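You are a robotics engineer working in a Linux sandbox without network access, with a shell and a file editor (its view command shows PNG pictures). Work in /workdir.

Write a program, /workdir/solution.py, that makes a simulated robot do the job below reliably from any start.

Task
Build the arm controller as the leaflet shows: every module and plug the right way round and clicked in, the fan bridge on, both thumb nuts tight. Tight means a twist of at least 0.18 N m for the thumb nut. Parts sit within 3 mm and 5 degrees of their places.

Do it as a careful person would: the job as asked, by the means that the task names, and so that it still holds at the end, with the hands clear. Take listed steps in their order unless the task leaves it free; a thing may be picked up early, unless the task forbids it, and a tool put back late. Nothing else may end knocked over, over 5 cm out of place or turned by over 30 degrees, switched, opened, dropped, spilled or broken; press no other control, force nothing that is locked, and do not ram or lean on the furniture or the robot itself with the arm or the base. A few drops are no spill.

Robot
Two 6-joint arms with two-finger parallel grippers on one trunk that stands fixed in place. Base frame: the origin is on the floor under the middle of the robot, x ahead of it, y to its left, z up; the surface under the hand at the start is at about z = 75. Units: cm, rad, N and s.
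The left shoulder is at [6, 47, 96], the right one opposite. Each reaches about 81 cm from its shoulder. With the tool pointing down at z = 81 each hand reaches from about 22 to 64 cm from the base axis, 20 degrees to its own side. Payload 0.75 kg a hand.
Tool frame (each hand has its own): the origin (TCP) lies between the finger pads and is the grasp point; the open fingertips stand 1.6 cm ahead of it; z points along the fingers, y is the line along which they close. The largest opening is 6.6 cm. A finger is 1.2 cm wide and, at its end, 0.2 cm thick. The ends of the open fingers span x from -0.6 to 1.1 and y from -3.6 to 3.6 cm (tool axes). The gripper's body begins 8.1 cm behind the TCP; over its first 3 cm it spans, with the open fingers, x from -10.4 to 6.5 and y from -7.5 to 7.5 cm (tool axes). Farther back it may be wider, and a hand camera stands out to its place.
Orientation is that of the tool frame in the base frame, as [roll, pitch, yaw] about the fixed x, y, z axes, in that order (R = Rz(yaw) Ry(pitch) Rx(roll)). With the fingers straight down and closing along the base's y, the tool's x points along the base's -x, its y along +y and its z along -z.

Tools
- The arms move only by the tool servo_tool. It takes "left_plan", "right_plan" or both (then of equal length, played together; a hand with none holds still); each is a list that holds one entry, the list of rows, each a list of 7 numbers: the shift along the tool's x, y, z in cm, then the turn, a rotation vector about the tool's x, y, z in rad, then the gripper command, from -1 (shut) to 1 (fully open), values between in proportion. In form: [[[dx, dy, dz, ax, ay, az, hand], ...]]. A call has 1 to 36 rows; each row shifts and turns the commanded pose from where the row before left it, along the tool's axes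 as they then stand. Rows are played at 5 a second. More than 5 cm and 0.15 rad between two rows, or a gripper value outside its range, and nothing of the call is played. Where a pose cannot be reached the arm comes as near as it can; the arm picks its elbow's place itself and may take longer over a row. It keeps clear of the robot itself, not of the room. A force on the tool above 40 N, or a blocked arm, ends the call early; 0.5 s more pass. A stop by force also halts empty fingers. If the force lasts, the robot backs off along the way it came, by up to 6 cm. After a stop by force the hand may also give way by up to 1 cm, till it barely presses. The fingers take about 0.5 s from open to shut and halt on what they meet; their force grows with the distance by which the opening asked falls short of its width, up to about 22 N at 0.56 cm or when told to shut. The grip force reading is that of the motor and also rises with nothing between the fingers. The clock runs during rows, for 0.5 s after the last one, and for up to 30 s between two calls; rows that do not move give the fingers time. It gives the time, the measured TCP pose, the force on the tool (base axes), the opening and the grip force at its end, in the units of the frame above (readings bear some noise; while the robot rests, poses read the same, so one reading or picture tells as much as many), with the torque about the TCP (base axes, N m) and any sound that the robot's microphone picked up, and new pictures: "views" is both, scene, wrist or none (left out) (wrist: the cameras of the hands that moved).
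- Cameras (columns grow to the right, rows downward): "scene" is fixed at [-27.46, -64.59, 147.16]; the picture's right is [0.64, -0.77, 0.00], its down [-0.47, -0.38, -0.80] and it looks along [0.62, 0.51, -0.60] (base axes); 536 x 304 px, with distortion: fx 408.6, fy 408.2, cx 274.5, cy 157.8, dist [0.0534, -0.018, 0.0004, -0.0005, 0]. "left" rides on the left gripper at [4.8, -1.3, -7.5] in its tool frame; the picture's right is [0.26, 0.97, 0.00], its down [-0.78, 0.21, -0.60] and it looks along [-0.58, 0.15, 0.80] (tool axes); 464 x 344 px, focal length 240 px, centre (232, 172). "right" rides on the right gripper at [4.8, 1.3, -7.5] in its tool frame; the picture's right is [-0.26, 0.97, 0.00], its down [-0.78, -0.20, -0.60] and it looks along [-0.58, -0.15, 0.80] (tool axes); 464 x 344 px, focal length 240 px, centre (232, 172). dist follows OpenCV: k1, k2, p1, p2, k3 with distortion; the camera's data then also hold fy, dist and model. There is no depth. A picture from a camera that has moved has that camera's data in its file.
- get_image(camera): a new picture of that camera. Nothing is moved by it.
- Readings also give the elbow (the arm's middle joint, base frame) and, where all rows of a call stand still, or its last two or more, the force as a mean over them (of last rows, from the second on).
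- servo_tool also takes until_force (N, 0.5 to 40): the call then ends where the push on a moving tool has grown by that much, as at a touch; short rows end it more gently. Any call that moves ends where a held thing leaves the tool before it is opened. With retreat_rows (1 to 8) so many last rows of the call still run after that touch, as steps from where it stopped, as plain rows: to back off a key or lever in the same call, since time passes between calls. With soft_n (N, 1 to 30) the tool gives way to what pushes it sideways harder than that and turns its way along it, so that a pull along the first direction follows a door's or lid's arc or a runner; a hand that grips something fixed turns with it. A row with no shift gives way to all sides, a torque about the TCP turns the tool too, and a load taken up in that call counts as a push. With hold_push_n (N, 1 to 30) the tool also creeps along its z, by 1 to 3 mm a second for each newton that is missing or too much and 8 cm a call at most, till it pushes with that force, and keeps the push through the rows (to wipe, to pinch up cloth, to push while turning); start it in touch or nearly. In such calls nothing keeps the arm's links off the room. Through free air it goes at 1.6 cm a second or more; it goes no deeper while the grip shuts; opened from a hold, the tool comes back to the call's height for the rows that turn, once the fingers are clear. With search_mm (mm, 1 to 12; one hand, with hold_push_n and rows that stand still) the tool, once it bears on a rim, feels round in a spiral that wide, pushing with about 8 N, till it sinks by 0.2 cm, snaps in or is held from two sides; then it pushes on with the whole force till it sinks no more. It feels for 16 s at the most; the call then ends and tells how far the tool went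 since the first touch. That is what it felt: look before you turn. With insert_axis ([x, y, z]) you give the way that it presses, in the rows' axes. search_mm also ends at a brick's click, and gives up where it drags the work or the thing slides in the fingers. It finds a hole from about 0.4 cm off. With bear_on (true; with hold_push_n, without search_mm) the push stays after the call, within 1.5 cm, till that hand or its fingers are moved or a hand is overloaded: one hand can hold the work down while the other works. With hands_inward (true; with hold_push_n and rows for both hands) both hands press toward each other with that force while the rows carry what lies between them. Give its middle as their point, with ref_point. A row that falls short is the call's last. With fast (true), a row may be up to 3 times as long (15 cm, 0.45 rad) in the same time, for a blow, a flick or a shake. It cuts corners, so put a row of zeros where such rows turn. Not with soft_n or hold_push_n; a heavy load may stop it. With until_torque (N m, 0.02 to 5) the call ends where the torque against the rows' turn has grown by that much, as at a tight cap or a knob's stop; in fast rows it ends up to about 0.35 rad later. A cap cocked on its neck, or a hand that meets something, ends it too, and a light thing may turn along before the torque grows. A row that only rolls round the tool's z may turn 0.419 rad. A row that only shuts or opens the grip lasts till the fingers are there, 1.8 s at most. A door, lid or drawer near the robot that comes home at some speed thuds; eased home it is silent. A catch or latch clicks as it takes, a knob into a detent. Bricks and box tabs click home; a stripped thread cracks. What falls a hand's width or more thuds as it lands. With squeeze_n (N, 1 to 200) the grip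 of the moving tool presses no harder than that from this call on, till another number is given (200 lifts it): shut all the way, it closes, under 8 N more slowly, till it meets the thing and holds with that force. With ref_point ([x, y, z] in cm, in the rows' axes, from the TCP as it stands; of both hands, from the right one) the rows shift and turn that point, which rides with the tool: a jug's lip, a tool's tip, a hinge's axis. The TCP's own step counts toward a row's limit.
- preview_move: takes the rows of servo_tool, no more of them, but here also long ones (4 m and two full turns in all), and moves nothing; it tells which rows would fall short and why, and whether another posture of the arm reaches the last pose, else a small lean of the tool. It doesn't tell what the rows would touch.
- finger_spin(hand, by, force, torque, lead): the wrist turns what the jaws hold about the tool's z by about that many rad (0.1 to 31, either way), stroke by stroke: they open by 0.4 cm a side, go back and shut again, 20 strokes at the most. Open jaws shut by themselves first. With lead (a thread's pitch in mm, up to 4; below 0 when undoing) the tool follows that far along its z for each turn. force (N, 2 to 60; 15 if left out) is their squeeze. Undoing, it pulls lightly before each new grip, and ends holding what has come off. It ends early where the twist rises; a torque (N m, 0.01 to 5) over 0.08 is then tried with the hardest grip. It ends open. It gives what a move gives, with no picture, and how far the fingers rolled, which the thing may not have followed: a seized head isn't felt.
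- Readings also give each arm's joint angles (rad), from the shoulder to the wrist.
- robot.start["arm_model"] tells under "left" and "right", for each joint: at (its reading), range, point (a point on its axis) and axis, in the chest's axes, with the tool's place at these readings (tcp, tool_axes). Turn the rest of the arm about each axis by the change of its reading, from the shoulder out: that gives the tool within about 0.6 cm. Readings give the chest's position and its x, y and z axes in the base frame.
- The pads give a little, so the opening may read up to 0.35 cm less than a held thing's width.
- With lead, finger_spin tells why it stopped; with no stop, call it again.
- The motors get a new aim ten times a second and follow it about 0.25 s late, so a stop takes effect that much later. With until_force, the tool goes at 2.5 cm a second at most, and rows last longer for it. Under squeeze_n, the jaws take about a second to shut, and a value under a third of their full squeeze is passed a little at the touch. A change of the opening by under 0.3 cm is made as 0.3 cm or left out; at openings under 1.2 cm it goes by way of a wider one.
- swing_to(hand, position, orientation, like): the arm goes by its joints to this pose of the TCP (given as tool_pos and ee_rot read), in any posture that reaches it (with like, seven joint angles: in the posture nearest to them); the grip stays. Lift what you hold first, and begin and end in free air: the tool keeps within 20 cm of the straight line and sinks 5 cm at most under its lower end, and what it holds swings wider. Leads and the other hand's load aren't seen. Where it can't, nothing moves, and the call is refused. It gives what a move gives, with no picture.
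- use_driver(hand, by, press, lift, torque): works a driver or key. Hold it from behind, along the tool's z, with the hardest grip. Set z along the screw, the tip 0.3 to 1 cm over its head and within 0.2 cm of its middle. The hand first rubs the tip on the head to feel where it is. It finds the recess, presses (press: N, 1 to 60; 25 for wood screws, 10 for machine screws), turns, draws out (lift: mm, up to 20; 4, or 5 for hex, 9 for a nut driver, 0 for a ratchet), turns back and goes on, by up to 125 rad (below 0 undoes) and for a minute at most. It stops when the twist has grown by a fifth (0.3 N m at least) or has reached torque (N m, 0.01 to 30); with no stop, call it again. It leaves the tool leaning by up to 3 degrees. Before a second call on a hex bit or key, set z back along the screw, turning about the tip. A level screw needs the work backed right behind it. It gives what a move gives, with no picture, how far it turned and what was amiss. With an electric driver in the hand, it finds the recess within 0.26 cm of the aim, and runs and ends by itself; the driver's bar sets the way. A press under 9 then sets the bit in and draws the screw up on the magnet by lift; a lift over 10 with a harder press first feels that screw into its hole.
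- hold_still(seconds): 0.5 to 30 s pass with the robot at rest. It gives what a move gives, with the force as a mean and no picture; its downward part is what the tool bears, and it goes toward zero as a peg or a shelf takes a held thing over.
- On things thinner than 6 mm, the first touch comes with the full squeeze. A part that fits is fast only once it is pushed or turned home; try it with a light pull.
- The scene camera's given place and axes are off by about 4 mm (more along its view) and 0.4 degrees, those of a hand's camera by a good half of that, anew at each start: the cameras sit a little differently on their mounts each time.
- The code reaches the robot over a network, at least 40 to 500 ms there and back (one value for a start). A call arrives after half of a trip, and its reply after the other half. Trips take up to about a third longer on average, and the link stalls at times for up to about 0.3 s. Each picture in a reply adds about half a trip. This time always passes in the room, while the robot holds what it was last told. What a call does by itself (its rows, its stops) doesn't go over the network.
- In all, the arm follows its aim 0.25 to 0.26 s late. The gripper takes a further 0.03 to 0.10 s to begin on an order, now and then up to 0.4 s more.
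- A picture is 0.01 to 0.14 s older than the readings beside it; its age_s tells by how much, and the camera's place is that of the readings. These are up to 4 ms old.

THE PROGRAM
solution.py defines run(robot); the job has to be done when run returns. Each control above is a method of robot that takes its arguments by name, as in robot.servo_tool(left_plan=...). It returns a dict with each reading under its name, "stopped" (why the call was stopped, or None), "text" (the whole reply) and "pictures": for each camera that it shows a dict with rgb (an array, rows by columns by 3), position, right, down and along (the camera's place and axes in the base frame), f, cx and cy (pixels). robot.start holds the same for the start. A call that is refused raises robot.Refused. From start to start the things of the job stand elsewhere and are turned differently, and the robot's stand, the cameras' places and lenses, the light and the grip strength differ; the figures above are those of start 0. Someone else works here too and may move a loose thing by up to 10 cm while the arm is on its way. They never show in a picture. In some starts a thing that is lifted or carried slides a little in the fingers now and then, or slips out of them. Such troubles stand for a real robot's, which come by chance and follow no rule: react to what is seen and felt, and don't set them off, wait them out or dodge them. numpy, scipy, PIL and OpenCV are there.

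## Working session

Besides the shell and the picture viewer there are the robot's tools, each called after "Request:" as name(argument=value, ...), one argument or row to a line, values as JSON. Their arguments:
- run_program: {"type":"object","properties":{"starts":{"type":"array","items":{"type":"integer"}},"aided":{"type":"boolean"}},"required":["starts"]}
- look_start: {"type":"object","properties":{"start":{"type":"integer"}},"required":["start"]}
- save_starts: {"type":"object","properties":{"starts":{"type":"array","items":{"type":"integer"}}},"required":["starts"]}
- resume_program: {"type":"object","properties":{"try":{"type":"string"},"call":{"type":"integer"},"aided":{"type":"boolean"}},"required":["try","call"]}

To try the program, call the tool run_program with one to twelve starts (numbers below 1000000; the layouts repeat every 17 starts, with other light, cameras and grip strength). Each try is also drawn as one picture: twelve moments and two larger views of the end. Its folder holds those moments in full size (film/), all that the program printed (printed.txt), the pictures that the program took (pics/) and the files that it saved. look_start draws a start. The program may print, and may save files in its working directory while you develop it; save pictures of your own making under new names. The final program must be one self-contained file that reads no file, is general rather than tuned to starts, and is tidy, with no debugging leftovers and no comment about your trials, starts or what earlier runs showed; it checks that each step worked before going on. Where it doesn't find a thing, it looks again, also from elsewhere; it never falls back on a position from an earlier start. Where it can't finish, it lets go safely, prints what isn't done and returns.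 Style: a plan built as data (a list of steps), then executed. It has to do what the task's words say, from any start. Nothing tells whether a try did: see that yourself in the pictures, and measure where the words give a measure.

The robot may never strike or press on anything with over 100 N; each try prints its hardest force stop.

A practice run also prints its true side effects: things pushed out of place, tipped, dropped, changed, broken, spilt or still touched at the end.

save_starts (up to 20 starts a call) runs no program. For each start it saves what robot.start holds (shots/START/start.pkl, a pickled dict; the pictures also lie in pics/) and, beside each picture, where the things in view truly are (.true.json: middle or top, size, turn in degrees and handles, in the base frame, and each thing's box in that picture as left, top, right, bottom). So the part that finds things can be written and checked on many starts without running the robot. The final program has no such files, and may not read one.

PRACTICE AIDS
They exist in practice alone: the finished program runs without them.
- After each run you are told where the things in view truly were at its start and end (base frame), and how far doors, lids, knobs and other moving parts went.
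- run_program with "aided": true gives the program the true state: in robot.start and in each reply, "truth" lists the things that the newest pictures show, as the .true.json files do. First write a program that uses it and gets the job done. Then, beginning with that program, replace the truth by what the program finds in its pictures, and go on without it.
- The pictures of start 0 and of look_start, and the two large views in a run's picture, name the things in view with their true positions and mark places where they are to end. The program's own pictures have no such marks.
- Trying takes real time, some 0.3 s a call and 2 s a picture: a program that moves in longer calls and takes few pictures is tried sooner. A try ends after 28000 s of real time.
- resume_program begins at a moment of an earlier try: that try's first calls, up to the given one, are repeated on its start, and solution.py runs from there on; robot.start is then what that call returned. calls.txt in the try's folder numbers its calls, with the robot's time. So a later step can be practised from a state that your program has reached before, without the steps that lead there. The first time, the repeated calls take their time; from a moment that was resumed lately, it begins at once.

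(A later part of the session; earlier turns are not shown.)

```bash
cd /workdir && cat src/d_vision.py src/e_kin.py
```

```text
# ---------------------------------------------------------------- vision: draw the models, compare, correct

SOFTNESS, COARSE = 0.65, 1.2                      # blur in pixels: of a lens, and for coarse searches
Body = namedtuple('Body', 'shape pose')
Fit = namedtuple('Fit', 'motion doubt agreement')


def blur(image, sigma):
    return cv2.GaussianBlur(image, (0, 0), sigma, borderType=cv2.BORDER_REPLICATE)


def grow(mask, radius):
    return cv2.dilate(mask.astype(np.uint8), np.ones((2 * radius + 1,) * 2, np.uint8)) > 0


def sample(image, pixels):
    pixels = np.ascontiguousarray(pixels[:, None], np.float32)
    return cv2.remap(image, pixels, None, cv2.INTER_CUBIC, borderMode=cv2.BORDER_REPLICATE)[:, 0]


def edge_band(image, sigma):
    return blur(image, sigma) - blur(image, 2 * sigma + 1.5)


def contrast(image):
    root = np.sqrt(image + 8)
    return blur(root, COARSE) - blur(root, 4 * COARSE)


class View:
    """A picture of a hand camera with the pose that the camera is believed to have had."""

    def __init__(self, picture, pose):
        self.image = picture['rgb'].astype(np.float32)
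        self.focal, self.centre = picture['f'], np.array([picture['cx'], picture['cy']]) - 0.5
        self.size = np.array(self.image.shape[1::-1])
        self.pose, self.contrast = pose, contrast(self.image)

    def project(self, points):
        local = apply(inverse(self.pose), points)
        return self.focal * local[..., :2] / np.maximum(local[..., 2:], 0.5) + self.centre

    def flow(self, origin, motion, points):
        """How the pixels of points, given in the axes of origin, change with the six parts of a motion there."""
        here, *near = (self.project(apply(origin @ from_vector(motion + step), points)) for step in 1e-4 * np.eye(7, 6, -1))
        return (np.stack(near, -1) - here[..., None]) * 1e4

    def rays(self, pixels):
        flat = (np.asarray(pixels, float) - self.centre) / self.focal
        return np.concatenate([flat, np.ones_like(flat[..., :1])], -1) @ self.pose[:3, :3].T

    def on_plane(self, pixels, height):
        rays = self.rays(pixels)
        return self.pose[:3, 3] + rays * (height - self.pose[2, 3]) / np.minimum(rays[..., 2:], -1e-3)

    def window(self, bodies, margin):
        """The part of the picture round these bodies, as (low corner, high corner); None if out of sight."""
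        pixels = np.vstack([self.project(apply(body.pose, body.shape.points)) for body in bodies])
        low = np.maximum(pixels.min(0) - margin, 0).astype(int)
        high = np.minimum(pixels.max(0) + margin, self.size).astype(int)
        return (low, high) if (high - low).min() > margin + 4 else None

    def crop(self, window):
        (u0, v0), (u1, v1) = window
        return self.image[v0:v1, u0:u1]


class Drawing:
    """The bodies as a view would show them in a window, finer than its pixels."""

    def __init__(self, view, bodies, window, fine=2):
        low, high = window
        self.window, self.fine = window, fine
        self.width, self.height = high - low
        xs, ys = (((np.arange(n * fine) + 0.5) / fine - 0.5 + low[i] - view.centre[i]).astype(np.float32)
                  / np.float32(view.focal) for i, n in enumerate(high - low))
        near = np.zeros((len(ys), len(xs)), np.float32)
        label = np.zeros(near.shape, np.int16)
        shades, self.owners = [np.zeros((1, 3))], [None]
        to_camera = inverse(view.pose)
        for body in bodies:
            if self._draw(body.shape, to_camera @ body.pose, len(self.owners), xs, ys, near, label):
                shades.append(body.shape.shades(body.pose))
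                self.owners += [body] * len(shades[-1])
        self.shades = np.vstack(shades).astype(np.float32)
        count = self.width * self.height
        cells = label.reshape(self.height, fine, self.width, fine).transpose(0, 2, 1, 3).reshape(count, -1)
        self.cover = sparse.csr_matrix((np.full(cells.size, fine ** -2, np.float32), cells.ravel(),
                                        np.arange(count + 1) * fine ** 2), shape=(count, len(self.shades)))
        self.known = (cells.min(1) > 0).reshape(self.height, self.width)
        self.label, self.near = label[fine // 2::fine, fine // 2::fine], near[fine // 2::fine, fine // 2::fine]

    @staticmethod
    def _draw(shape, pose, first, xs, ys, near, label):
        points = apply(pose, shape.points)
        flat = points[:, :2] / np.maximum(points[:, 2:], 1e-3)
        columns, rows = np.searchsorted(xs, flat[:, 0]), np.searchsorted(ys, flat[:, 1])
        if columns.min() == columns.max() or rows.min() == rows.max():
            return False
        normals = shape.normals @ pose[:3, :3].T
        offsets = (normals * points[shape.anchors]).sum(1)
        for face in np.flatnonzero(offsets < -1e-3):
            ring = shape.faces[face]
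            c0, c1, r0, r1 = columns[ring].min(), columns[ring].max(), rows[ring].min(), rows[ring].max()
            if c0 == c1 or r0 == r1:
                continue
            x, y = xs[c0:c1], ys[r0:r1, None]
            p, q = points[ring].T, points[np.roll(ring, 1)].T
            a, b, c = p[1] * q[2] - p[2] * q[1], p[2] * q[0] - p[0] * q[2], p[0] * q[1] - p[1] * q[0]
            limits = (-(b * y + c) / np.where(a == 0, 1e-12, a)).astype(np.float32)
            inside = ((x >= limits[:, a >= 0].max(1, keepdims=True, initial=-9))
                      & (x <= limits[:, a < 0].min(1, keepdims=True, initial=9)))
            slope = (normals[face] / offsets[face]).astype(np.float32)
            nearness = slope[0] * x + (slope[1] * y + slope[2])
            inside &= nearness > near[r0:r1, c0:c1]
            np.copyto(near[r0:r1, c0:c1], nearness, where=inside)
            label[r0:r1, c0:c1][inside] = first + shape.shade_of[face] if shape.shade_of[face] >= 0 else 0
        return True

    def mask(self, bodies):
        return np.array([any(owner is body for body in bodies) for owner in self.owners])[self.label]

    def paint(self, shades):
        return (self.cover @ shades).reshape(self.height, self.width, 3)

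    def best_shades(self, image, softness, stiffness):
        """The shades that best explain the image, held near the usual ones by stiffness."""
        usable = (~grow(~self.known, 2)).astype(np.float32)[..., None]
        areas = (self.cover.T @ usable.ravel())[:, None]
        gain = ((image * usable).sum((0, 1)) + 1) / ((self.paint(self.shades) * usable).sum((0, 1)) + 1)
        usual = self.shades * np.clip(gain, 0.5, 1.8).astype(np.float32)
        shades = usual.copy()
        for _ in range(8):
            rest = blur((image - blur(self.paint(shades), softness)) * usable, softness)
            shades += 1.4 * (self.cover.T @ rest.reshape(-1, 3) + stiffness * (usual - shades)) / (areas + stiffness)
        return shades


def align(view, others, movers, origin, doubt, total, scales):
    """Move the movers as one rigid thing, beginning with the motion total, till their drawing lies on the picture.

    The motion is counted along and about the axes of origin; doubt is the covariance expected of those six.
    The fit holds the motion, the covariance that is left and how well the edges agree (0 to 1).
    """
    spread = np.linalg.cholesky(doubt + 1e-12 * np.eye(6))
    for scale in scales:
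        motion = origin @ from_vector(total) @ inverse(origin)
        moved = [Body(body.shape, motion @ body.pose) for body in movers]
        window = view.window(moved, int(6 + 4 * scale))
        if window is None:
            return Fit(np.eye(4), doubt, 0.0)
        drawing = Drawing(view, others + moved, window, 2 if scale > 1 or np.prod(window[1] - window[0]) > 30000 else 3)
        image = view.crop(window)
        model = blur(drawing.paint(drawing.best_shades(image, SOFTNESS, 6.0 * scale ** 3)), SOFTNESS)
        hidden = grow(~drawing.known, 2)
        model[hidden] = image[hidden]
        seen, wanted = edge_band(image, scale), edge_band(model, scale)
        slopes = np.stack([cv2.Scharr(wanted, -1, 1, 0), cv2.Scharr(wanted, -1, 0, 1)], -1) / 32
        strength = blur((slopes ** 2).sum((2, 3)), scale + 0.5)
        kernel = np.ones((2 * int(1.5 + scale) + 1,) * 2, np.uint8)
        own = drawing.mask(moved)
        own_near = cv2.dilate(drawing.near * own, kernel)
        chosen = ((own_near > cv2.dilate(drawing.near * ~own, kernel)) & ~grow(hidden, int(scale))
                  & (strength > (1.5 / scale) ** 2))
        chosen[:2], chosen[-2:], chosen[:, :2], chosen[:, -2:] = False, False, False, False
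        rows, columns = np.nonzero(chosen)
        if len(rows) < 40:
            return Fit(np.eye(4), doubt, 0.0)
        stride = len(rows) // 12000 + 1
        rows, columns = rows[::stride], columns[::stride]
        pixels = np.c_[columns, rows] + window[0]
        points = view.pose[:3, 3] + view.rays(pixels) / own_near[rows, columns, None]
        points = apply(inverse(motion @ origin), points)
        flow = view.flow(origin, total, points) @ spread
        noise = np.sqrt((1.5 / scale) ** 2 + (0.35 * scale) ** 2 * strength[rows, columns])[:, None]
        jacobian = (slopes[rows, columns] @ flow / noise[..., None]).reshape(-1, 6)
        wanted = wanted[rows, columns] / noise
        for _ in range(8):
            found = sample(seen, view.project(apply(origin @ from_vector(total), points)) - window[0]) / noise
            errors = found - wanted
            weights = np.repeat(1 / (1 + (errors ** 2).sum(1) / 3), 3) * stride / (250 * scale)
            covariance = np.linalg.inv(jacobian.T @ (jacobian * weights[:, None]) + np.eye(6))
            total = total - spread @ covariance @ (jacobian.T @ (weights * errors.ravel()) + np.linalg.solve(spread, total))
    found = np.clip(found, -4, 4)
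    return Fit(origin @ from_vector(total) @ inverse(origin), spread @ covariance @ spread.T,
               float((found * wanted).sum() / (norm(found) * norm(wanted) + 1e-9)))


def matches(view, others, movers, reach, halo=3):
    """How well the movers, drawn in their usual colours, match the picture at each shift up to reach pixels."""
    window = view.window(movers, halo + 3)
    drawing = window and Drawing(view, others + movers, window, 1)
    mask = window and (grow(drawing.mask(movers), halo) & ~grow(~drawing.known, 2)).astype(np.float32)
    if not window or mask.sum() < 60:
        return np.zeros((2 * reach + 1,) * 2)
    known = drawing.known.astype(np.float32)[..., None]
    model = drawing.paint(drawing.shades)
    model = contrast(np.where(known > 0, model, blur(model * known, 3) / (blur(known, 3)[..., None] + 1e-3))) * mask[..., None]
    area = cv2.copyMakeBorder(view.contrast, *[reach] * 4, cv2.BORDER_CONSTANT)
    area = area[window[0][1]:window[1][1] + 2 * reach, window[0][0]:window[1][0] + 2 * reach]
    energy = np.maximum(cv2.matchTemplate((area ** 2).sum(2), mask, cv2.TM_CCORR), 0)
    return cv2.matchTemplate(area, model, cv2.TM_CCORR) / np.sqrt((energy + 0.02 * mask.sum()) * (model ** 2).sum() + 1e-6)


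def search(view, others, movers, origin, doubt):
    """The likeliest motion among those that only shift the movers in the picture, and how well they then match."""
    window = view.window(movers, 0)
    if window is None:
        return np.zeros(6), 0.0
    middle = view.on_plane(np.mean(window, 0), apply(movers[0].pose, movers[0].shape.middle)[2])
    flow = view.flow(origin, np.zeros(6), apply(inverse(origin), middle))
    scatter = flow @ doubt @ flow.T + np.eye(2)
    reach = int(min(3 * np.sqrt(np.linalg.eigvalsh(scatter)[1]), 90))
    shifts = np.mgrid[-reach:reach + 1, -reach:reach + 1][::-1].reshape(2, -1)
    scores = matches(view, others, movers, reach).ravel()
    best = np.argmax(scores - 0.01 * (shifts * np.linalg.solve(scatter, shifts)).sum(0))
    return doubt @ flow.T @ np.linalg.solve(scatter, shifts[:, best]), float(scores[best])


def locate(view, others, movers, origin, doubt, scales=(2.0, 1.2, 0.7, 0.7)):
    return align(view, others, movers, origin, doubt, search(view, others, movers, origin, doubt)[0], scales)


def tint(colours):
    """The mean hue of some colours, as a point whose distance from grey is their saturation."""
    red, green, blue = colours.T
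    return (np.stack([red - green, (red + green) / 2 - blue]) / (colours.mean(1) + 10)).mean(1)


def appraise(view, others, body):
    """The share of a body that is in plain sight, and how far its tint is from what glare could make of the usual one."""
    window = view.window([body], 2)
    if window is None:
        return 0.0, 0.0
    drawing = Drawing(view, others + [body], window, 1)
    own = drawing.mask([body])
    whole = cv2.contourArea(cv2.convexHull(view.project(apply(body.pose, body.shape.points)).astype(np.float32)))
    inner = ~grow(~own, 1)
    if inner.sum() < 10:
        return 0.0, 0.0
    seen, usual = tint(view.crop(window)[inner]), tint(drawing.paint(drawing.shades)[inner])
    return own.sum() / whole, norm(seen - usual * np.clip(seen @ usual / (usual @ usual + 1e-6), 0.35, 1.3))


def odd_spots(view, bodies):
    """The pixels round which the picture differs most from the drawing, the oddest first."""
    drawing = Drawing(view, bodies, (np.zeros(2, int), view.size), 1)
    model = blur(drawing.paint(drawing.best_shades(view.image, SOFTNESS, 50.0)), SOFTNESS)
    clear = ~grow(~drawing.known, 3)
    gap = (np.sqrt(view.image + 8) - np.sqrt(np.maximum(model, 0) + 8)) * clear[..., None]
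    gap -= 0.6 * gap.mean(2, keepdims=True)
    oddness = blur(np.linalg.norm(blur(gap, 1.0), axis=2), 4.0) * clear
    rows, columns = np.nonzero((oddness >= cv2.dilate(oddness, np.ones((15, 15), np.uint8))) & (oddness > 1.5))
    return np.c_[columns, rows][np.argsort(-oddness[rows, columns])]


def camera_offset(views):
    """How far a camera lies from its given place on the hand, by the fingers' outlines in (view, opening) pairs."""
    offset = np.zeros(3)
    greys = [blur(view.image.mean(2), 0.7) for view, _ in views]
    for reach in (22, 16, 10, 6, 3, 2):
        steps = np.arange(-reach, reach + 0.1, 0.25)
        slopes, gaps = [], []
        for (view, opening), grey in zip(views, greys):
            for side in (-1, 1):
                edges = (FINGER_EDGES + (0, opening / 2, 0)) * (1, side, 1) - offset
                inside = view.project(edges.mean((0, 1)))
                for edge, count in zip(edges, (5, 24, 24)):
                    points = np.linspace(*edge, count)
                    pixels = view.project(points)
                    normal = (pixels[-1] - pixels[0])[::-1] * (-1, 1)
                    normal *= np.sign(normal @ (pixels[0] - inside)) / norm(normal)
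                    line = (pixels[:, None] + steps[:, None] * normal).reshape(-1, 2)
                    rise = 4 * np.gradient(sample(grey, line).reshape(count, -1), axis=1)
                    rise *= sample(grey, line - 2 * normal).reshape(count, -1) < 75
                    clear = rise.max(1) > 10
                    gaps.append(steps[rise.argmax(1)][clear])
                    slopes.append(np.stack([(view.project(points - 0.01 * axis) - pixels) @ normal / 0.01
                                            for axis in np.eye(3)], 1)[clear])
        slopes, gaps, change = np.vstack(slopes), np.concatenate(gaps), np.zeros(3)
        for _ in range(10):
            weighted = slopes.T / np.sqrt(1 + ((gaps - slopes @ change) / 0.5) ** 2)
            change = np.linalg.solve(weighted @ slopes + 4 * np.eye(3), weighted @ gaps - 4 * offset)
        offset += change
    return offset


# ---------------------------------------------------------------- arm geometry

SHOULDER = {'left': np.array([6.0, 47.0, 96.0]), 'right': np.array([6.0, -47.0, 96.0])}
UPPER_ARM, FOREARM, HAND, ELBOW_SET = np.hypot(30.0, 6.0), 30.0, 19.97, np.arctan2(6.0, 30.0)
LOWEST_ANGLES = np.array([-2.9, -1.7, 0.5, -1.5, 0.3, -2.9])
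HIGHEST_ANGLES = np.array([2.9, 1.19, 2.8, 1.5, 2.1, 2.9])
PARKING_ANGLES = {'left': (-0.35, 0.1, 1.3, 0, 1.6, 0), 'right': (0.35, 0.1, 1.3, 0, 1.6, 0)}
JOINT_STIFFNESS = np.array([43.0, 265.0, 227.0, 10.0, 37.0, 10.0])         # N m per rad
POINTING_DOWN = turn(y=np.pi)


def about_y(angle):
    c, s = np.cos(angle), np.sin(angle)
    return np.array([[c, 0, s], [0, 1, 0], [-s, 0, c]])


def about_z(angle):
    c, s = np.cos(angle), np.sin(angle)
    return np.array([[c, -s, 0], [s, c, 0], [0, 0, 1]])


def tool_pose(hand, q):
    upper, fore = q[1] + ELBOW_SET, q[1] + q[2]
    wrist = [UPPER_ARM * np.sin(upper) + FOREARM * np.sin(fore), 0, UPPER_ARM * np.cos(upper) + FOREARM * np.cos(fore)]
    axes = about_z(q[0]) @ about_y(fore) @ about_z(q[3]) @ about_y(q[4]) @ about_z(q[5])
    return frame(SHOULDER[hand] + about_z(q[0]) @ wrist + HAND * axes[:, 2], axes)


def joint_angles(hand, pose):
    """The six angles for a tool pose; beyond its reach, the arm is stretched toward it."""
    x, y, z = pose[:3, 3] - HAND * pose[:3, 2] - SHOULDER[hand]
    cosine = (x * x + y * y + z * z - UPPER_ARM ** 2 - FOREARM ** 2) / (2 * UPPER_ARM * FOREARM)
    bend, waist = np.arccos(np.clip(cosine, -1, 1)), np.arctan2(y, x)
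    upper = np.arctan2(np.hypot(x, y), z) - np.arctan2(FOREARM * np.sin(bend), UPPER_ARM + FOREARM * np.cos(bend))
    m = (about_z(waist) @ about_y(upper + bend)).T @ pose[:3, :3]
    return np.array([waist, upper - ELBOW_SET, bend + ELBOW_SET, np.arctan2(m[1, 2], m[0, 2]),
                     np.arccos(np.clip(m[2, 2], -1, 1)), np.arctan2(m[2, 1], -m[2, 0])])


def path(hand, start, goal, stride, straight=True):
    """Poses from start to goal, close enough for rows of servo_tool; the tool turns as the joints lead it."""
    q0, q1 = joint_angles(hand, start), joint_angles(hand, goal)
    count = 1
    while True:
        poses = [tool_pose(hand, q) for q in np.linspace(q0, q1, count + 1)]
        if straight:
            poses = [frame(point, pose[:3, :3]) for point, pose in zip(np.linspace(start[:3, 3], goal[:3, 3], count + 1), poses)]
        rows = rows_along(poses)
        excess = max(np.linalg.norm(rows[:, :3], axis=1).max() / stride, np.linalg.norm(rows[:, 3:], axis=1).max() / 0.14)
        if excess <= 1:
            return poses
        count = int(count * excess) + 1


def rows_along(poses):
    return np.array([to_vector(inverse(a) @ b) for a, b in zip(poses, poses[1:])])
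```

```bash
cd /workdir && cat src/f_arm.py
```

```text
# ---------------------------------------------------------------- arms that learn where they truly are

FULL_OPENING = 6.6
TOUCH = 7.0                                       # N; the joints' friction alone reads less
FAULT_DOUBT = spreads(*[0.025] * 6, 0.01, 0.01, 0.15, 0.15, 0.5, *[0.08] * 3, *[0.005] * 3)
PLAY = spreads(0.07, 0.07, 0.05, 0.004, 0.004, 0.003)


class Setback(Exception):
    """Something did not go as planned; the step is taken up again from what can be seen."""


class Calibration:
    """A Kalman filter over the board's x, y and heading, the faults of both arms, and the ground's x, y and heading.

    An arm's faults are its joints' offsets, the sag of two joints, its stand's place and its camera's seat.
    The ground is where the board first lay; what lies loose keeps its place on it while the estimates improve.
    """

    FAULTS = {'left': slice(3, 20), 'right': slice(20, 37)}

    def __init__(self):
        self.state = np.zeros(40)
        self.doubt = block_diag(spreads(4, 4, 0.2), FAULT_DOUBT, FAULT_DOUBT, spreads(0, 0, 0))

    @property
    def pose(self):
        return self.board_pose(self.state)

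    @property
    def ground(self):
        return self.board_pose(self.state[37:])

    def pin_ground(self):
        order = np.r_[0:37, 0:3]
        self.state, self.doubt = self.state[order], self.doubt[np.ix_(order, order)]

    def place_board(self, position, yaw):
        self.state[:3] = *position[:2], yaw
        self.doubt[:3], self.doubt[:, :3] = 0, 0
        self.doubt[:3, :3] = spreads(3, 3, 0.15)

    def board_pose(self, state):
        return shift(state[0], state[1], TABLE + TRAY_FLOOR) @ turn(z=state[2])

    def true_pose(self, hand, read, state):
        faults, q = state[self.FAULTS[hand]], joint_angles(hand, read)
        lever = norm((read[:3, 3] - SHOULDER[hand])[:2]) / 50 - 1
        q += faults[:6] + (0, faults[6] * lever, faults[7] * np.cos(q[1] + q[2]), 0, 0, 0)
        return shift(*faults[8:11]) @ tool_pose(hand, q) @ from_vector(faults[11:])

    def on_board(self, arm, state):
        return inverse(self.board_pose(state)) @ self.true_pose(arm.name, arm.read, state)

    def expected_error(self, arm):
        """Covariance of the tool's pose on the board, in the tool's axes, and how that pose depends on the state."""
        back = inverse(self.on_board(arm, self.state))
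        slopes = np.stack([to_vector(back @ self.on_board(arm, self.state + 1e-5 * step)) * 1e5
                           for step in np.eye(len(self.state))], 1)
        return slopes @ self.doubt @ slopes.T + PLAY, slopes

    def learn(self, arm, seen, doubt_left):
        """Take in that a picture shows the tool at this pose on the board."""
        expected, slopes = self.expected_error(arm)
        gain = self.doubt @ slopes.T @ np.linalg.inv(expected)
        self.state = self.state + gain @ to_vector(inverse(self.on_board(arm, self.state)) @ seen)
        self.doubt = self.doubt + gain @ (doubt_left - expected) @ gain.T
        self.doubt[3:37, 3:37] += 2e-4 * block_diag(FAULT_DOUBT, FAULT_DOUBT)
        arm.slack = inverse(self.on_board(arm, self.state)) @ seen

    def board_was_touched(self, distance=0.2):
        self.doubt[:3, :3] += spreads(distance, distance, 0.075 * distance)


class HandView(View):
    """A view that knows the hand it was taken from."""

    def __init__(self, picture, arm):
        super().__init__(picture, arm.pose @ arm.mount)
        self.arm, self.width, self.shows_board = arm, arm.width, False

    def fingers(self):
        return [Body(shape, self.pose @ inverse(self.arm.mount) @ shift(y=side * self.width / 2)) for side, shape in FINGERS.items()]


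class Arm:
    def __init__(self, robot, name, calibration):
        self.robot, self.name, self.calibration = robot, name, calibration
        self.slack, self.load, self.clicked, self.parked = np.eye(4), None, False, False
        self.pops = []                            # where the fingertips were when a latch let go
        self.note(robot.start)
        self.opening, self.aim = self.width, self.read
        picture = robot.start['pictures'][name]
        axes = Rotation.from_matrix(np.stack([picture['right'], picture['down'], picture['along']], 1)).as_matrix()
        self.mount = inverse(self.read) @ frame(picture['position'], axes)
        self.mount = shift(*camera_offset([(View(picture, self.mount), self.width)])) @ self.mount

    def note(self, reply):
        self.read = frame(reply[f'{self.name}_tool_pos'], Rotation.from_euler('xyz', reply[f'{self.name}_ee_rot']).as_matrix())
        self.width = reply[f'{self.name}_width']
        self.force = np.array(reply.get(f'{self.name}_mean force', reply[f'{self.name}_ft_force']))
        self.twist = reply[f'{self.name}_ft_torque'][2]
        for line in reply['text'].splitlines():
            if line.startswith('heard'):
                self.clicked |= 'snap' in line or 'click' in line
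                self.pops += [apply(self.pose, FINGERTIP)] * line.count('pop')

    @property
    def pose(self):
        return self.calibration.true_pose(self.name, self.read, self.calibration.state) @ self.slack

    @property
    def angles(self):
        return joint_angles(self.name, self.read)

    def reading_at(self, goal, rounds=4):
        read = goal
        for _ in range(rounds):
            read = read @ inverse(self.calibration.true_pose(self.name, read, self.calibration.state) @ self.slack) @ goal
        return read

    def angles_at(self, goal):
        """The joints' angles for a true pose; None if it is out of reach."""
        q = joint_angles(self.name, goal) - self.calibration.state[Calibration.FAULTS[self.name]][:6]
        return q if (LOWEST_ANGLES < q).all() and (q < HIGHEST_ANGLES).all() else None

    def vantage(self, target, distance, roll, slope=-0.3):
        """How far the tool must lean, and its pose, for the camera to show target at this slope below its axis."""
        sight = self.mount[:3, 3] + distance * self.mount[:3, :3] @ unit((0, slope, 1))
        axis = unit(np.cross((0, 0, -1), target - SHOULDER[self.name]))
        for lean in np.arange(0, 0.91, 0.1):
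            pose = shift(*target) @ turn(*lean * axis) @ turn(z=roll) @ POINTING_DOWN @ shift(*-sight)
            q = self.angles_at(pose)
            if q is not None and q[2] > 0.8:
                return lean, pose
        return np.inf, None

    def picture(self):
        self.slack = np.eye(4)
        return HandView(self.robot.get_image(camera=self.name)['pictures'][self.name], self)

    def play(self, rows, **options):
        """Play rows with the jaws as last ordered; returns why they were stopped, if they were."""
        grip = float(np.clip(2 * self.opening / FULL_OPENING - 1, -1, 1))
        for first in range(0, len(rows), 36):
            plan = [[*map(float, row), grip] for row in rows[first:first + 36]]
            try:
                reply = self.robot.servo_tool(**{f'{self.name}_plan': [plan]}, **options)
            except self.robot.Refused as refusal:
                raise Setback(f'a move was refused: {refusal}') from refusal
            self.note(reply)
            if self.load and self.width < 0.4:
                raise Setback(f'the {self.load.name} slipped out of the fingers')
            if reply['stopped']:
                self.aim = self.read
                return reply['stopped']
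        return None

    def move(self, *goals, stride=3.0, straight=True):
        """Move through free air by way of these true poses."""
        aims = [self.read] + [self.reading_at(goal) for goal in goals]
        rows = [row for a, b in zip(aims, aims[1:]) for row in rows_along(path(self.name, a, b, stride, straight))]
        stopped = self.play(rows + [np.zeros(6)])
        self.aim = self.read
        if stopped:
            raise Setback(f'the {self.name} arm was stopped: {stopped}')

    def nudge(self, motion, still=1):
        """Add a small motion, in the tool's axes, to the command, which then may lie beyond what the tool touches."""
        self.aim = self.aim @ motion
        way = to_vector(motion)
        count = int(max(norm(way[:3]) / 0.4, norm(way[3:]) / 0.1)) + 1
        return self.play([way / count] * count + [np.zeros(6)] * still)

    def relax(self):
        """Take back all that the command lies beyond the tool."""
        self.nudge(inverse(self.aim) @ self.read, still=2)

    def lean(self, force):
        """Add this force to the tool's push, by giving each joint the lead that its share of it takes."""
        q = self.angles
        levers = np.array([tool_pose(self.name, q + 1e-4 * step)[:3, 3] - tool_pose(self.name, q)[:3, 3] for step in np.eye(6)]) * 100
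        return self.nudge(inverse(tool_pose(self.name, q)) @ tool_pose(self.name, q + levers @ force / JOINT_STIFFNESS), still=2)

    def jaws(self, opening):
        self.opening = min(opening, FULL_OPENING)
        self.play(np.zeros((3, 6)))

    def rise(self, height):
        """Go straight up; the shoulder's friction may take a second go."""
        goal = shift(z=height) @ self.pose
        for _ in range(3):
            if goal[2, 3] - self.pose[2, 3] < 0.4:
                break
            self.move(shift(z=0.6) @ goal, stride=2.0)

    def withdraw(self, start, height):
        """Rise to a height over the pose start, in small steps that keep the fingertips from straying sideways."""
        for _ in range(16):
            error = apply(start, FINGERTIP) - apply(self.pose, FINGERTIP)
            if error[2] < -height:
                break
            self.nudge(inverse(self.pose) @ shift(*0.8 * np.clip(error[:2], -0.4, 0.4), 0.33) @ self.pose)
        self.aim = self.read

    def approach(self, goal):
        for _ in range(3):
            self.move(goal, stride=1.0)
            if norm((self.pose - goal)[:3, 3]) < 0.3:
                break

    def press(self, limit):
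        """Lean on what the tool touches, giving way sideways, till it clicks or the push reaches limit."""
        for _ in range(int(limit / 2.5)):
            if self.clicked or self.force[2] >= limit:
                break
            self.lean((*np.clip(0.4 * self.force[:2], -2, 2), -4.0))

    def ease(self, goal, points, gate, depth, tolerance=0.055, guided=False):
        """Sink onto goal in small steps, with these points of the tool centred before they pass the height gate.

        Under the gate, a guided load is left to find its own way. It ends at a touch, a click or depth under goal.
        Returns the height that is left over goal.
        """
        targets = apply(goal, points)
        for step in range(60):
            errors = targets - apply(self.pose, points)
            error, yaw = errors.mean(0), heading(goal @ inverse(self.pose))
            height, centred = -error[2], np.linalg.norm(errors[:, :2], axis=1).max() < tolerance
            through = height < gate - 0.15
            arrived = height < 0.07 - depth and (centred or through)
            if self.clicked or self.force[2] > TOUCH or arrived or (step > 45 and not through):
                break
            sink = np.clip(height + depth, 0, 0.2) if centred or through else np.clip(height - gate - 0.2, 0, 0.25)
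            error, yaw = (error * 0, 0) if through and guided else (0.7 * np.clip(error, -0.4, 0.4), 0.6 * yaw)
            self.nudge(inverse(self.pose) @ frame(self.pose[:3, 3] + (*error[:2], -sink), about_z(yaw) @ self.pose[:3, :3]))
        return float((apply(self.pose, points) - targets)[:, 2].mean())

    def roll(self, angle, point, advance=0.0, **options):
        """Turn about the line along the tool's z through point, and follow that line by advance."""
        count = int(abs(angle) / 0.14) + 1
        stopped = self.play([[0, 0, advance / count, 0, 0, angle / count]] * count, ref_point=[*map(float, point)], **options)
        if not stopped:
            self.aim = self.aim @ shift(*point) @ turn(z=angle) @ shift(*-np.array(point)) @ shift(z=advance)
        return stopped

    def unroll(self, angle):
        """Roll the open hand quickly till its last joint has this angle."""
        way = angle - self.angles[5]
        count = int(abs(way) / 0.4) + 1
        self.play([[0, 0, 0, 0, 0, way / count]] * count + [np.zeros(6)])
        self.aim = self.read

    def centre(self, goal, point):
        """Bring a point of the tool to where goal has it, in small steps."""
        for _ in range(10):
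            error = apply(goal, point) - apply(self.pose, point)
            if norm(error[:2]) < 0.06 and abs(error[2]) < 0.15:
                break
            self.nudge(inverse(self.pose) @ shift(*0.7 * np.clip(error, -0.4, 0.4)) @ self.pose)
        self.aim = self.read

    def wring(self, point, reading):
        """Roll on in growing steps. Returns whether the twist, as a mean over three of them, came up to this reading."""
        twists = [0.0, 0.0]
        for step in np.linspace(0.05, 0.12, 8):
            self.roll(step, point)
            twists.append(self.twist)
            if np.mean(twists[-3:]) >= reading:
                return True
        return False
```

```bash
cd /workdir && cat src/g_bench.py
```

```text
# ---------------------------------------------------------------- what lies where

FLOOR = TABLE + TRAY_FLOOR
SAFE_HEIGHT, TRANSIT_HEIGHT = 108.0, FLOOR + 9.8  # of the tool: over all that stands near, and over the board
TALL = 103.0                                      # things beyond the tray's ends may be this high
PLATFORM = (19.0, 83.2)                           # front and top of the robot's own deck
CLEARANCE = 1.2
LYING_DOUBT = spreads(0.35, 0.35, 0.05, 0.003, 0.003, 0.12)
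FLAT_DOUBT, LEANING_DOUBT = spreads(0.2, 0.2, 0.02, 0.002, 0.002, 0.2), spreads(0.2, 0.2, 0.15, 0.15, 0.15, 0.2)
VIEW_DOUBT = spreads(0.12, 0.12, 0.03, 0.003, 0.003, 0.01)
SURE, LIKELY, CONFIRMED, STILL_THERE = 0.62, 0.45, 0.4, 0.33               # scores of a likeness
Sighting = namedtuple('Sighting', 'score share pose doubt')


class Thing:
    """Its pose counts from its carrier's: a hand, the calibration (which has the board's pose) or nothing."""

    def __init__(self, kind):
        self.kind, self.name, self.shape = kind, kind.name, kind.shape
        self.carrier, self.local, self.known = None, None, False
        self.last_seen, self.doubtful = None, False

    def lose(self):
        self.last_seen = self.middle if self.known else self.last_seen
        self.carrier, self.known, self.doubtful = None, False, self.last_seen is not None

    def put(self, pose, carrier=None):
        self.carrier, self.local, self.known = carrier, inverse(carrier.pose) @ pose if carrier else pose, True
        self.plumb = inverse(pose) @ levelled(pose)
        middles, halves = self.shape.boxes.mean(1), np.ptp(self.shape.boxes, axis=1) / 2
        middles, halves = middles @ self.plumb[:3, :3], halves @ np.abs(self.plumb[:3, :3])
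        self.level_boxes = middles - halves, middles + halves

    @property
    def pose(self):
        return self.carrier.pose @ self.local if self.carrier else self.local

    @property
    def body(self):
        return Body(self.shape, self.pose)

    @property
    def middle(self):
        return apply(self.pose, self.shape.middle)

    @property
    def top(self):
        return apply(self.pose, self.shape.points)[:, 2].max()

    @property
    def upright(self):
        return slant(self.pose) < 0.5

    @property
    def lying(self):
        return self.known and self.carrier is None


def gap(points, thing):
    """How near these points come to a thing when they are lowered from above."""
    local, (low, high) = apply(inverse(thing.pose @ thing.plumb), points)[:, None], thing.level_boxes
    beyond = np.maximum(np.maximum((low - local) * (1, 1, 0), local - high), 0)
    return float(np.sqrt((beyond ** 2).sum(2).min(initial=np.inf)))


class Relief:
    """The heights of some things over a grid on the table, each thing widened by a margin."""

    CORNER, CELL, CELLS = np.array([0.0, -70.0]), 0.2, np.array([450, 700])

    def __init__(self, things, margin):
        grid, tops = np.full(self.CELLS[::-1], TABLE, np.float32), []
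        for thing in things:
            for (x0, y0, _), (x1, y1, z) in zip(*thing.level_boxes):
                tops.append(apply(thing.pose @ thing.plumb, [(x0, y0, z), (x1, y0, z), (x1, y1, z), (x0, y1, z)]))
        for top in sorted(tops, key=lambda top: top[0, 2]):
            cv2.fillConvexPoly(grid, self.cells(top), float(top[0, 2]))
        self.grid = cv2.dilate(grid, cv2.getStructuringElement(cv2.MORPH_ELLIPSE, (2 * round(margin / self.CELL) + 1,) * 2))
        self.grid[:, :round(PLATFORM[0] / self.CELL)] = PLATFORM[1]

    def cells(self, points):
        return np.clip(np.rint((points[..., :2] - self.CORNER) / self.CELL), 0, self.CELLS - 1).astype(np.int32)

    def under(self, points):
        cells = self.cells(points)
        return self.grid[cells[..., 1], cells[..., 0]]

    def headroom(self, points):
        return (points[..., 2] - self.under(points)).min(-1)

    def behind(self, view, pixel):
        """Where a part would stand whose middle shows at this pixel."""
        for height in np.arange(FLOOR + 7.0, TABLE - 0.3, -0.2):
            point = view.on_plane(pixel, height + 1.2)
            if self.under(point) >= height:
                return np.r_[point[:2], self.under(point)]


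def patches(view, mask, height):
    """The patches of a mask, largest first, each as points on the plane at that height."""
    count, labels, stats, _ = cv2.connectedComponentsWithStats(cv2.morphologyEx(
        mask.astype(np.uint8), cv2.MORPH_OPEN, np.ones((3, 3), np.uint8)))
    order = 1 + np.argsort(-stats[1:, cv2.CC_STAT_AREA])
    return [view.on_plane(np.argwhere(labels == i)[:, ::-1], height) for i in order if stats[i, cv2.CC_STAT_AREA] > 300]


def outline(points):
    """Middle, size (short side first) and heading of the short side of the least rectangle round the points."""
    middle, size, angle = cv2.minAreaRect(points[:, :2].astype(np.float32))
    return np.array(middle), np.sort(size), np.radians(angle + 90 * (size[0] > size[1]))


def judge(view, others, body, doubt, halo=3):
    """Fit a part's model to the picture, and score the likeness."""
    fit = locate(view, others, [body], shift(*apply(body.pose, body.shape.middle)), doubt, (1.5, 1.0, 0.7, 0.7))
    body = Body(body.shape, fit.motion @ body.pose)
    share, off_tint = appraise(view, others, body)
    score = (matches(view, others, [body], 1, halo).max() + fit.agreement) / 2 - max(0.0, off_tint - 0.1)
    return Sighting(score, share, body.pose, fit.doubt)


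def guesses(view, others, kind, place, tumbled):
    """The best sighting of a part that stands flat at a place and, if it may have tumbled, of one on each of its faces."""
    origin = shift(*place)
    for i, poses in enumerate(postures(kind)):
        trials = [(*search(view, others, [Body(kind.shape, origin @ pose)], origin, spreads(0.4, 0.4, 0, 0, 0, 0)), pose)
                  for pose in poses]
        motion, _, pose = max(trials, key=lambda trial: trial[1])
        body = Body(kind.shape, origin @ from_vector(motion) @ pose)
        if i == 0:
            yield judge(view, others, body, FLAT_DOUBT)
        if not tumbled:
            break
        yield judge(view, others, body, LEANING_DOUBT)


def settle(scenes, kind, place):
    """The sighting of a part at a place that holds best in all these pairs of a view and the other things in it."""
    def track(seen):
        sightings = []
        for view, others in scenes * 2:
            seen = judge(view, others, Body(kind.shape, seen.pose), seen.doubt + VIEW_DOUBT, halo=10)
            sightings = (sightings + [seen])[-len(scenes):]
        scores, shares = np.array([seen[:2] for seen in sightings]).T
        scatter = np.ptp([apply(seen.pose, kind.shape.middle) for seen in sightings], axis=0).max()
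        flat = slant(seen.pose) < 0.03
        return seen._replace(score=scores @ shares / max(shares.sum(), 1.0) - 0.3 * scatter + 0.02 * flat)

    firsts = [seen for scene in scenes for seen in sorted(guesses(*scene, kind, place, True), key=lambda seen: -seen.score)[:4]]
    return max(map(track, firsts), key=lambda seen: seen.score, default=Sighting(0.0, 0.0, None, None))


class Bench:
    def __init__(self, robot):
        self.calibration = Calibration()
        self.arms = [Arm(robot, name, self.calibration) for name in SHOULDER]
        self.board, self.tray = (Thing(Kind(name, 1, 1, shape, []))
                                 for name, shape in (('board', board_shape()), ('tray', tray_shape())))
        self.parts = [Thing(kind) for kind in KIT for _ in range(kind.count)]
        self.focus = np.r_[np.mean([arm.read[:2, 3] for arm in self.arms], 0), FLOOR]
        self.calibrated, self.views = [], deque(maxlen=16)
        self.hunches_tried = []

    def things(self, without=()):
        return [thing for thing in [self.tray, self.board] + self.parts if thing.known and thing not in without]

    def fitted(self):
        return [part for part in self.parts if part.carrier is self.calibration]

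    def bodies(self, view, without=()):
        floor = [] if self.tray.known else [Body(BARE_FLOOR, shift(*self.focus))]
        return [thing.body for thing in self.things(without)] + floor + view.fingers()

    def relief(self, margin, without=()):
        return Relief([thing for thing in self.things(without) if thing.carrier not in self.arms], margin)

    def beyond_tray(self, points):
        """How far points lie outside the tray, across it and along it."""
        return np.abs(apply(inverse(self.tray.pose), points)[..., :2]) - TRAY_SIZE / 2

    def overhang(self, points):
        """How far the hand with these points reaches past the tray's ends, where something tall may stand."""
        beyond = self.beyond_tray(points)[..., 1] if self.tray.known else 0.0
        return np.maximum(beyond * (points[..., 2] < TALL), 0).max(-1)

    # -------- getting about

    def use(self, arm):
        """Have this arm, and only this one, over the work."""
        for other in self.arms:
            if other is not arm:
                self.park(other)
        if arm.parked:
            arm.move(self.perch(arm), straight=False)
            arm.parked = False

    def perch(self, arm):
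        outward = (self.focus if self.board.known else arm.pose[:3, 3]) - SHOULDER[arm.name]
        place = SHOULDER[arm.name][:2] + unit(outward[:2]) * min(norm(outward[:2]), 45.0)
        return shift(*place, SAFE_HEIGHT) @ turn(z=np.arctan2(outward[1], outward[0])) @ POINTING_DOWN

    def park(self, arm):
        if not arm.parked:
            self.travel(arm, self.perch(arm))
            arm.move(tool_pose(arm.name, PARKING_ANGLES[arm.name]), straight=False)
            arm.parked = True

    def travel(self, arm, goal, opening=None):
        """Go to goal clear of all that is known. A load is carried low, so that it has no height to fall from."""
        start, load, relief = arm.pose, arm.load, self.relief(CLEARANCE)
        stride, least = (1.5, FLOOR) if load else (3.0, TRANSIT_HEIGHT)
        points = np.vstack([PALM_POINTS, open_fingers(arm.width)]
                           + ([apply(load.local, lattice(load.shape.low, load.shape.high, 1.5))] if load else []))

        def way(*stops):
            poses = np.array([start] + [pose for a, b in zip(stops, stops[1:]) for pose in path(arm.name, a, b, stride)[1:]])
            hands = np.array([apply(pose, points) for pose in poses])
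            needs = np.maximum(poses[:, 2, 3] + CLEARANCE - relief.headroom(hands), least)
            needs[[0, -1]] = np.maximum(needs, poses[:, 2, 3])[[0, -1]]
            along = stride * np.arange(len(poses))
            heights = (needs - np.abs(along[:, None] - along)).max(1)
            heights = np.minimum(np.maximum.accumulate(heights), np.maximum.accumulate(heights[::-1])[::-1])
            hands[..., 2] += (heights - poses[:, 2, 3])[:, None]
            poses[:, 2, 3] = heights
            overhangs = self.overhang(hands)
            risk = (10 * (np.maximum(overhangs - max(1.5, *overhangs[[0, -1]]), 0) ** 2).sum()
                    + 20 * sum(arm.angles_at(pose) is None for pose in poses))
            return risk + len(poses) + (0.5 * (hands[..., 2].min(1) - FLOOR).sum() if load else 0), risk, poses

        ways = [way(start, goal)]
        if self.tray.known and (load or ways[0][1] > 0):
            for via in apply(self.tray.pose, lattice((-8, -16, 0), (8, 16, 0), 4.0)):
                via[2] = max(start[2, 3], goal[2, 3]) if load else max(min(start[2, 3], goal[2, 3]), least)
                ways.append(way(start, frame(via, start[:3, :3]), frame(via, goal[:3, :3]), goal))
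        poses = min(ways, key=lambda way: way[0])[2]
        arm.rise(poses[0][2, 3] - start[2, 3])
        arm.opening = opening or arm.opening
        arm.move(*poses[1:], poses[-1], goal, stride=1.5 * stride)

    def look_at(self, target, distance, roll=0.0, slope=-0.3):
        """Look at target with the hand that is better placed, from farther off if it has no room; None if out of reach."""
        arm = min(self.arms, key=lambda arm: arm.vantage(target, distance, roll, slope)[0] + 0.35 * arm.parked)
        if self.board.known:
            self.calibrate(arm)
        relief, points = self.relief(CLEARANCE), np.vstack([PALM_POINTS, open_fingers(FULL_OPENING)])
        for distance in np.arange(distance, 45.0, 3.0):
            pose = arm.vantage(target, distance, roll, slope)[1]
            if pose is not None and self.overhang(apply(pose, points)) < 2 and relief.headroom(apply(pose, points)) > 2:
                self.use(arm)
                self.travel(arm, pose, FULL_OPENING)
                return self.look(arm)
        return None

    # -------- the board and the tray

    def look(self, arm):
        """Take a picture and learn from the board, if it is in it, where the hand is."""
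        view = arm.picture()
        view.shows_board = self.board.known and self.register(view)
        self.views.append(view)
        return view

    def fit_board(self, view):
        built, doubt = [self.board] + self.fitted(), self.calibration.expected_error(view.arm)[0]
        scales = (2.0, 1.2, 0.7, 0.7) if view.arm in self.calibrated else (4.0, 3.0, 2.0, 1.2, 0.7, 0.7)
        return locate(view, self.bodies(view, built), [thing.body for thing in built], view.arm.pose, doubt, scales)

    def register(self, view):
        arm, fit = view.arm, self.fit_board(view)
        seen = inverse(fit.motion @ self.board.pose) @ arm.pose
        as_expected = arm in self.calibrated and norm((inverse(self.board.pose) @ arm.pose - seen)[:3, 3]) < 0.3
        if fit.agreement < (0.4 if as_expected else 0.55):
            return False
        ground = self.calibration.ground
        self.calibration.learn(arm, seen, fit.doubt)
        drift = self.calibration.ground @ inverse(ground)
        for thing in self.things():
            thing.local = drift @ thing.local if thing.lying else thing.local
        for earlier in self.views:
            earlier.pose = drift @ earlier.pose
        view.pose = arm.pose @ arm.mount
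        return True

    def find_board(self):
        earlier = [(self.focus[:2], PCB_SIZE, heading(self.board.pose))] if self.board.known else []
        self.board.lose()
        targets = [self.focus + (x, y, 0) for y in (0, 18, -18) for x in (0, -12, 12)]
        for _ in range(14):
            view = targets and self.look_at(targets.pop(0), 33.0)
            if not view:
                continue
            red, green, blue = blur(view.image, 1.5).transpose(2, 0, 1)
            green = (green > 1.35 * red) & (green > 1.12 * blue) & (green > 25)
            for middle, size, yaw in earlier + [outline(points) for points in patches(view, green, FLOOR + PCB_TOP)[:2]]:
                if np.abs(size / PCB_SIZE - 1).max() < 0.2 and self.try_board(view, middle, yaw):
                    self.focus, self.board.doubtful = self.board.pose[:3, 3], False
                    return
                if size.max() < 1.3 * PCB_SIZE.max() and size.prod() > 25 and norm(middle - view.on_plane((232, 80), FLOOR)[:2]) > 2:
                    targets.insert(0, np.r_[middle, FLOOR])
        raise Setback('the board is nowhere to be seen')

    def try_board(self, view, middle, yaw):
        def agreement(yaw):
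            self.calibration.place_board(middle, yaw)
            self.board.put(self.calibration.pose, self.calibration)
            return self.fit_board(view).agreement

        agreement(max((yaw, wrap(yaw + np.pi)), key=agreement))
        if not self.register(view):
            self.board.lose()
        return self.board.known

    def calibrate(self, arm):
        """Look at the board from three sides, once for each arm."""
        if arm in self.calibrated:
            return
        self.use(arm)
        seen = 0
        for distance, roll in ((30.0, 0.0), (22.0, 1.1), (22.0, -1.1)):
            pose = arm.vantage(self.focus, distance, roll)[1]
            if pose is not None:
                self.travel(arm, pose)
                seen += self.look(arm).shows_board
        if seen < 2:
            self.board.doubtful = True
            raise Setback(f'the {arm.name} hand does not see the board')
        self.calibrated.append(arm)

    def find_tray(self):
        """Gather the tray's blue from views round the board till it has the tray's size. Returns those views."""
        self.calibration.pin_ground()
        views = []
        for distance, roll in ((30.0, 0.0), (36.0, 0.5), (36.0, -0.5)):
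            views += filter(None, [self.look_at(apply(self.board.pose, (0, y, 0)), distance, roll) for y in (0, 17, -17)])
            blue_points = [self.board.pose[:3, 3]]
            for view in views:
                red, green, blue = blur(view.image, 1.5).transpose(2, 0, 1)
                for points in patches(view, (blue > 1.3 * red) & (green > 1.17 * red) & (blue > 1.06 * green) & (blue > 60), FLOOR):
                    distances = np.linalg.norm(points - blue_points[0], axis=1)
                    blue_points += [points] * bool(distances.min() < 16 and distances.max() < 40)
            middle, size, yaw = outline(np.vstack(blue_points))
            if np.abs(size - TRAY_SIZE).max() < 3.5:
                self.tray.put(shift(*middle, TABLE) @ turn(z=yaw))
                return views
        raise Setback('the tray is not to be made out')

    # -------- the loose parts

    def follow(self, view, part, least_share=0.7):
        """Correct a part's pose if the view should show it; lose the part if it is not there."""
        others, sight = self.bodies(view, [part]), part.middle - view.pose[:3, 3]
        if norm(sight) < 38 and unit(sight)[2] < -0.6 and appraise(view, others, part.body)[0] > least_share:
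            seen = judge(view, others, part.body, LYING_DOUBT)
            if seen.score > STILL_THERE:
                part.put(seen.pose, part.carrier)
            else:
                part.lose()

    def identify(self, view, place):
        """The sighting and the kind of part that best explain what is seen at a place."""
        others, best = self.bodies(view), (Sighting(0.0, 0.0, None, None), None)
        for kind in KIT:
            tumbled = any(part.kind is kind and part.doubtful and not part.known for part in self.parts)
            share, off_tint = appraise(view, others, Body(kind.shape, shift(*place) @ turn(z=heading(self.board.pose))))
            if share > 0.4 and (tumbled or off_tint < 0.55):
                for seen in guesses(view, others, kind, place, tumbled):
                    if seen.share > 0.6 and seen.score > best[0].score:
                        best = seen, kind
        return best

    def missing(self, kind=None):
        return [part for part in self.parts if not part.known and kind in (None, part.kind)]

    def take_stock(self, view, margin=0.0):
        """Follow the lying parts, and seek the missing ones in the spots of the picture that nothing explains.

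        Returns the sightings that call for a closer look, with their kinds, the best first.
        """
        for part in self.parts:
            if part.lying:
                self.follow(view, part)
        relief, hunches = self.relief(0.0), []
        for pixel in odd_spots(view, self.bodies(view)) if self.missing() else []:
            place = relief.behind(view, pixel)
            taken = any(gap(place[None], part) < 0.3 for part in self.parts if part.lying)
            on_board = place[2] > FLOOR + 1 and not any(part.doubtful for part in self.missing())
            if self.missing() and self.beyond_tray(place).max() < margin and place[0] > PLATFORM[0] and not taken and not on_board:
                seen, kind = self.identify(view, place)
                if seen.score > SURE and self.missing(kind):
                    self.missing(kind)[0].put(seen.pose)
                elif seen.score > LIKELY:
                    hunches.append((seen, kind))
        return sorted(hunches, key=lambda hunch: -hunch[0].score)

    def examine(self, part):
        """Look at a part from three sides and settle how it lies; lose it if it is not there after all."""
        views = [self.look_at(part.middle, 18.0, roll, slope=0.0) for roll in (0.0, 1.6, -1.6)]
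        place = np.r_[part.middle[:2], self.relief(0.0, [part]).under(part.middle)]
        seen = settle([(view, self.bodies(view, [part])) for view in views if view], part.kind, place)
        if seen.score > CONFIRMED:
            part.put(seen.pose)
            part.doubtful = False
        else:
            part.lose()

    def find_parts(self):
        """Look where the missing parts were last seen, then over the tray and beside it, till all are known."""
        vantages = [(np.r_[part.last_seen[:2], FLOOR], 24.0, roll, 12.0) for roll in (0.0, 1.6)
                    for part in self.parts if part.doubtful and part.last_seen is not None]
        vantages += [(apply(self.tray.pose, (x, y, TRAY_FLOOR)), distance, roll, margin)
                     for x, distance, roll, margin in ((0, 30, 0, 0), (5, 26, 0.5, 0), (-5, 26, -0.5, 12), (0, 30, -1.0, 12), (0, 30, 1.0, 12))
                     for y in (0, 16, -16)]
        while True:
            for part in self.parts:
                if part.lying and part.doubtful:
                    self.examine(part)
            if not self.missing():
                return
            if not vantages:
                self.hunches_tried.clear()
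                return
            *vantage, margin = vantages.pop(0)
            view = self.look_at(*vantage)
            for seen, kind in self.take_stock(view, margin) if view else []:
                middle = apply(seen.pose, kind.shape.middle)
                if self.missing(kind) and all(norm(middle - other) > 1.5 for other in self.hunches_tried):
                    self.hunches_tried.append(middle)
                    part = self.missing(kind)[0]
                    part.put(seen.pose)
                    part.doubtful = True

    def survey(self):
        """See to it that the board, the tray and the parts are known."""
        if self.board.doubtful or not self.board.known:
            self.find_board()
        if not self.tray.known:
            for view in self.find_tray():
                self.take_stock(view)
        self.find_parts()
```

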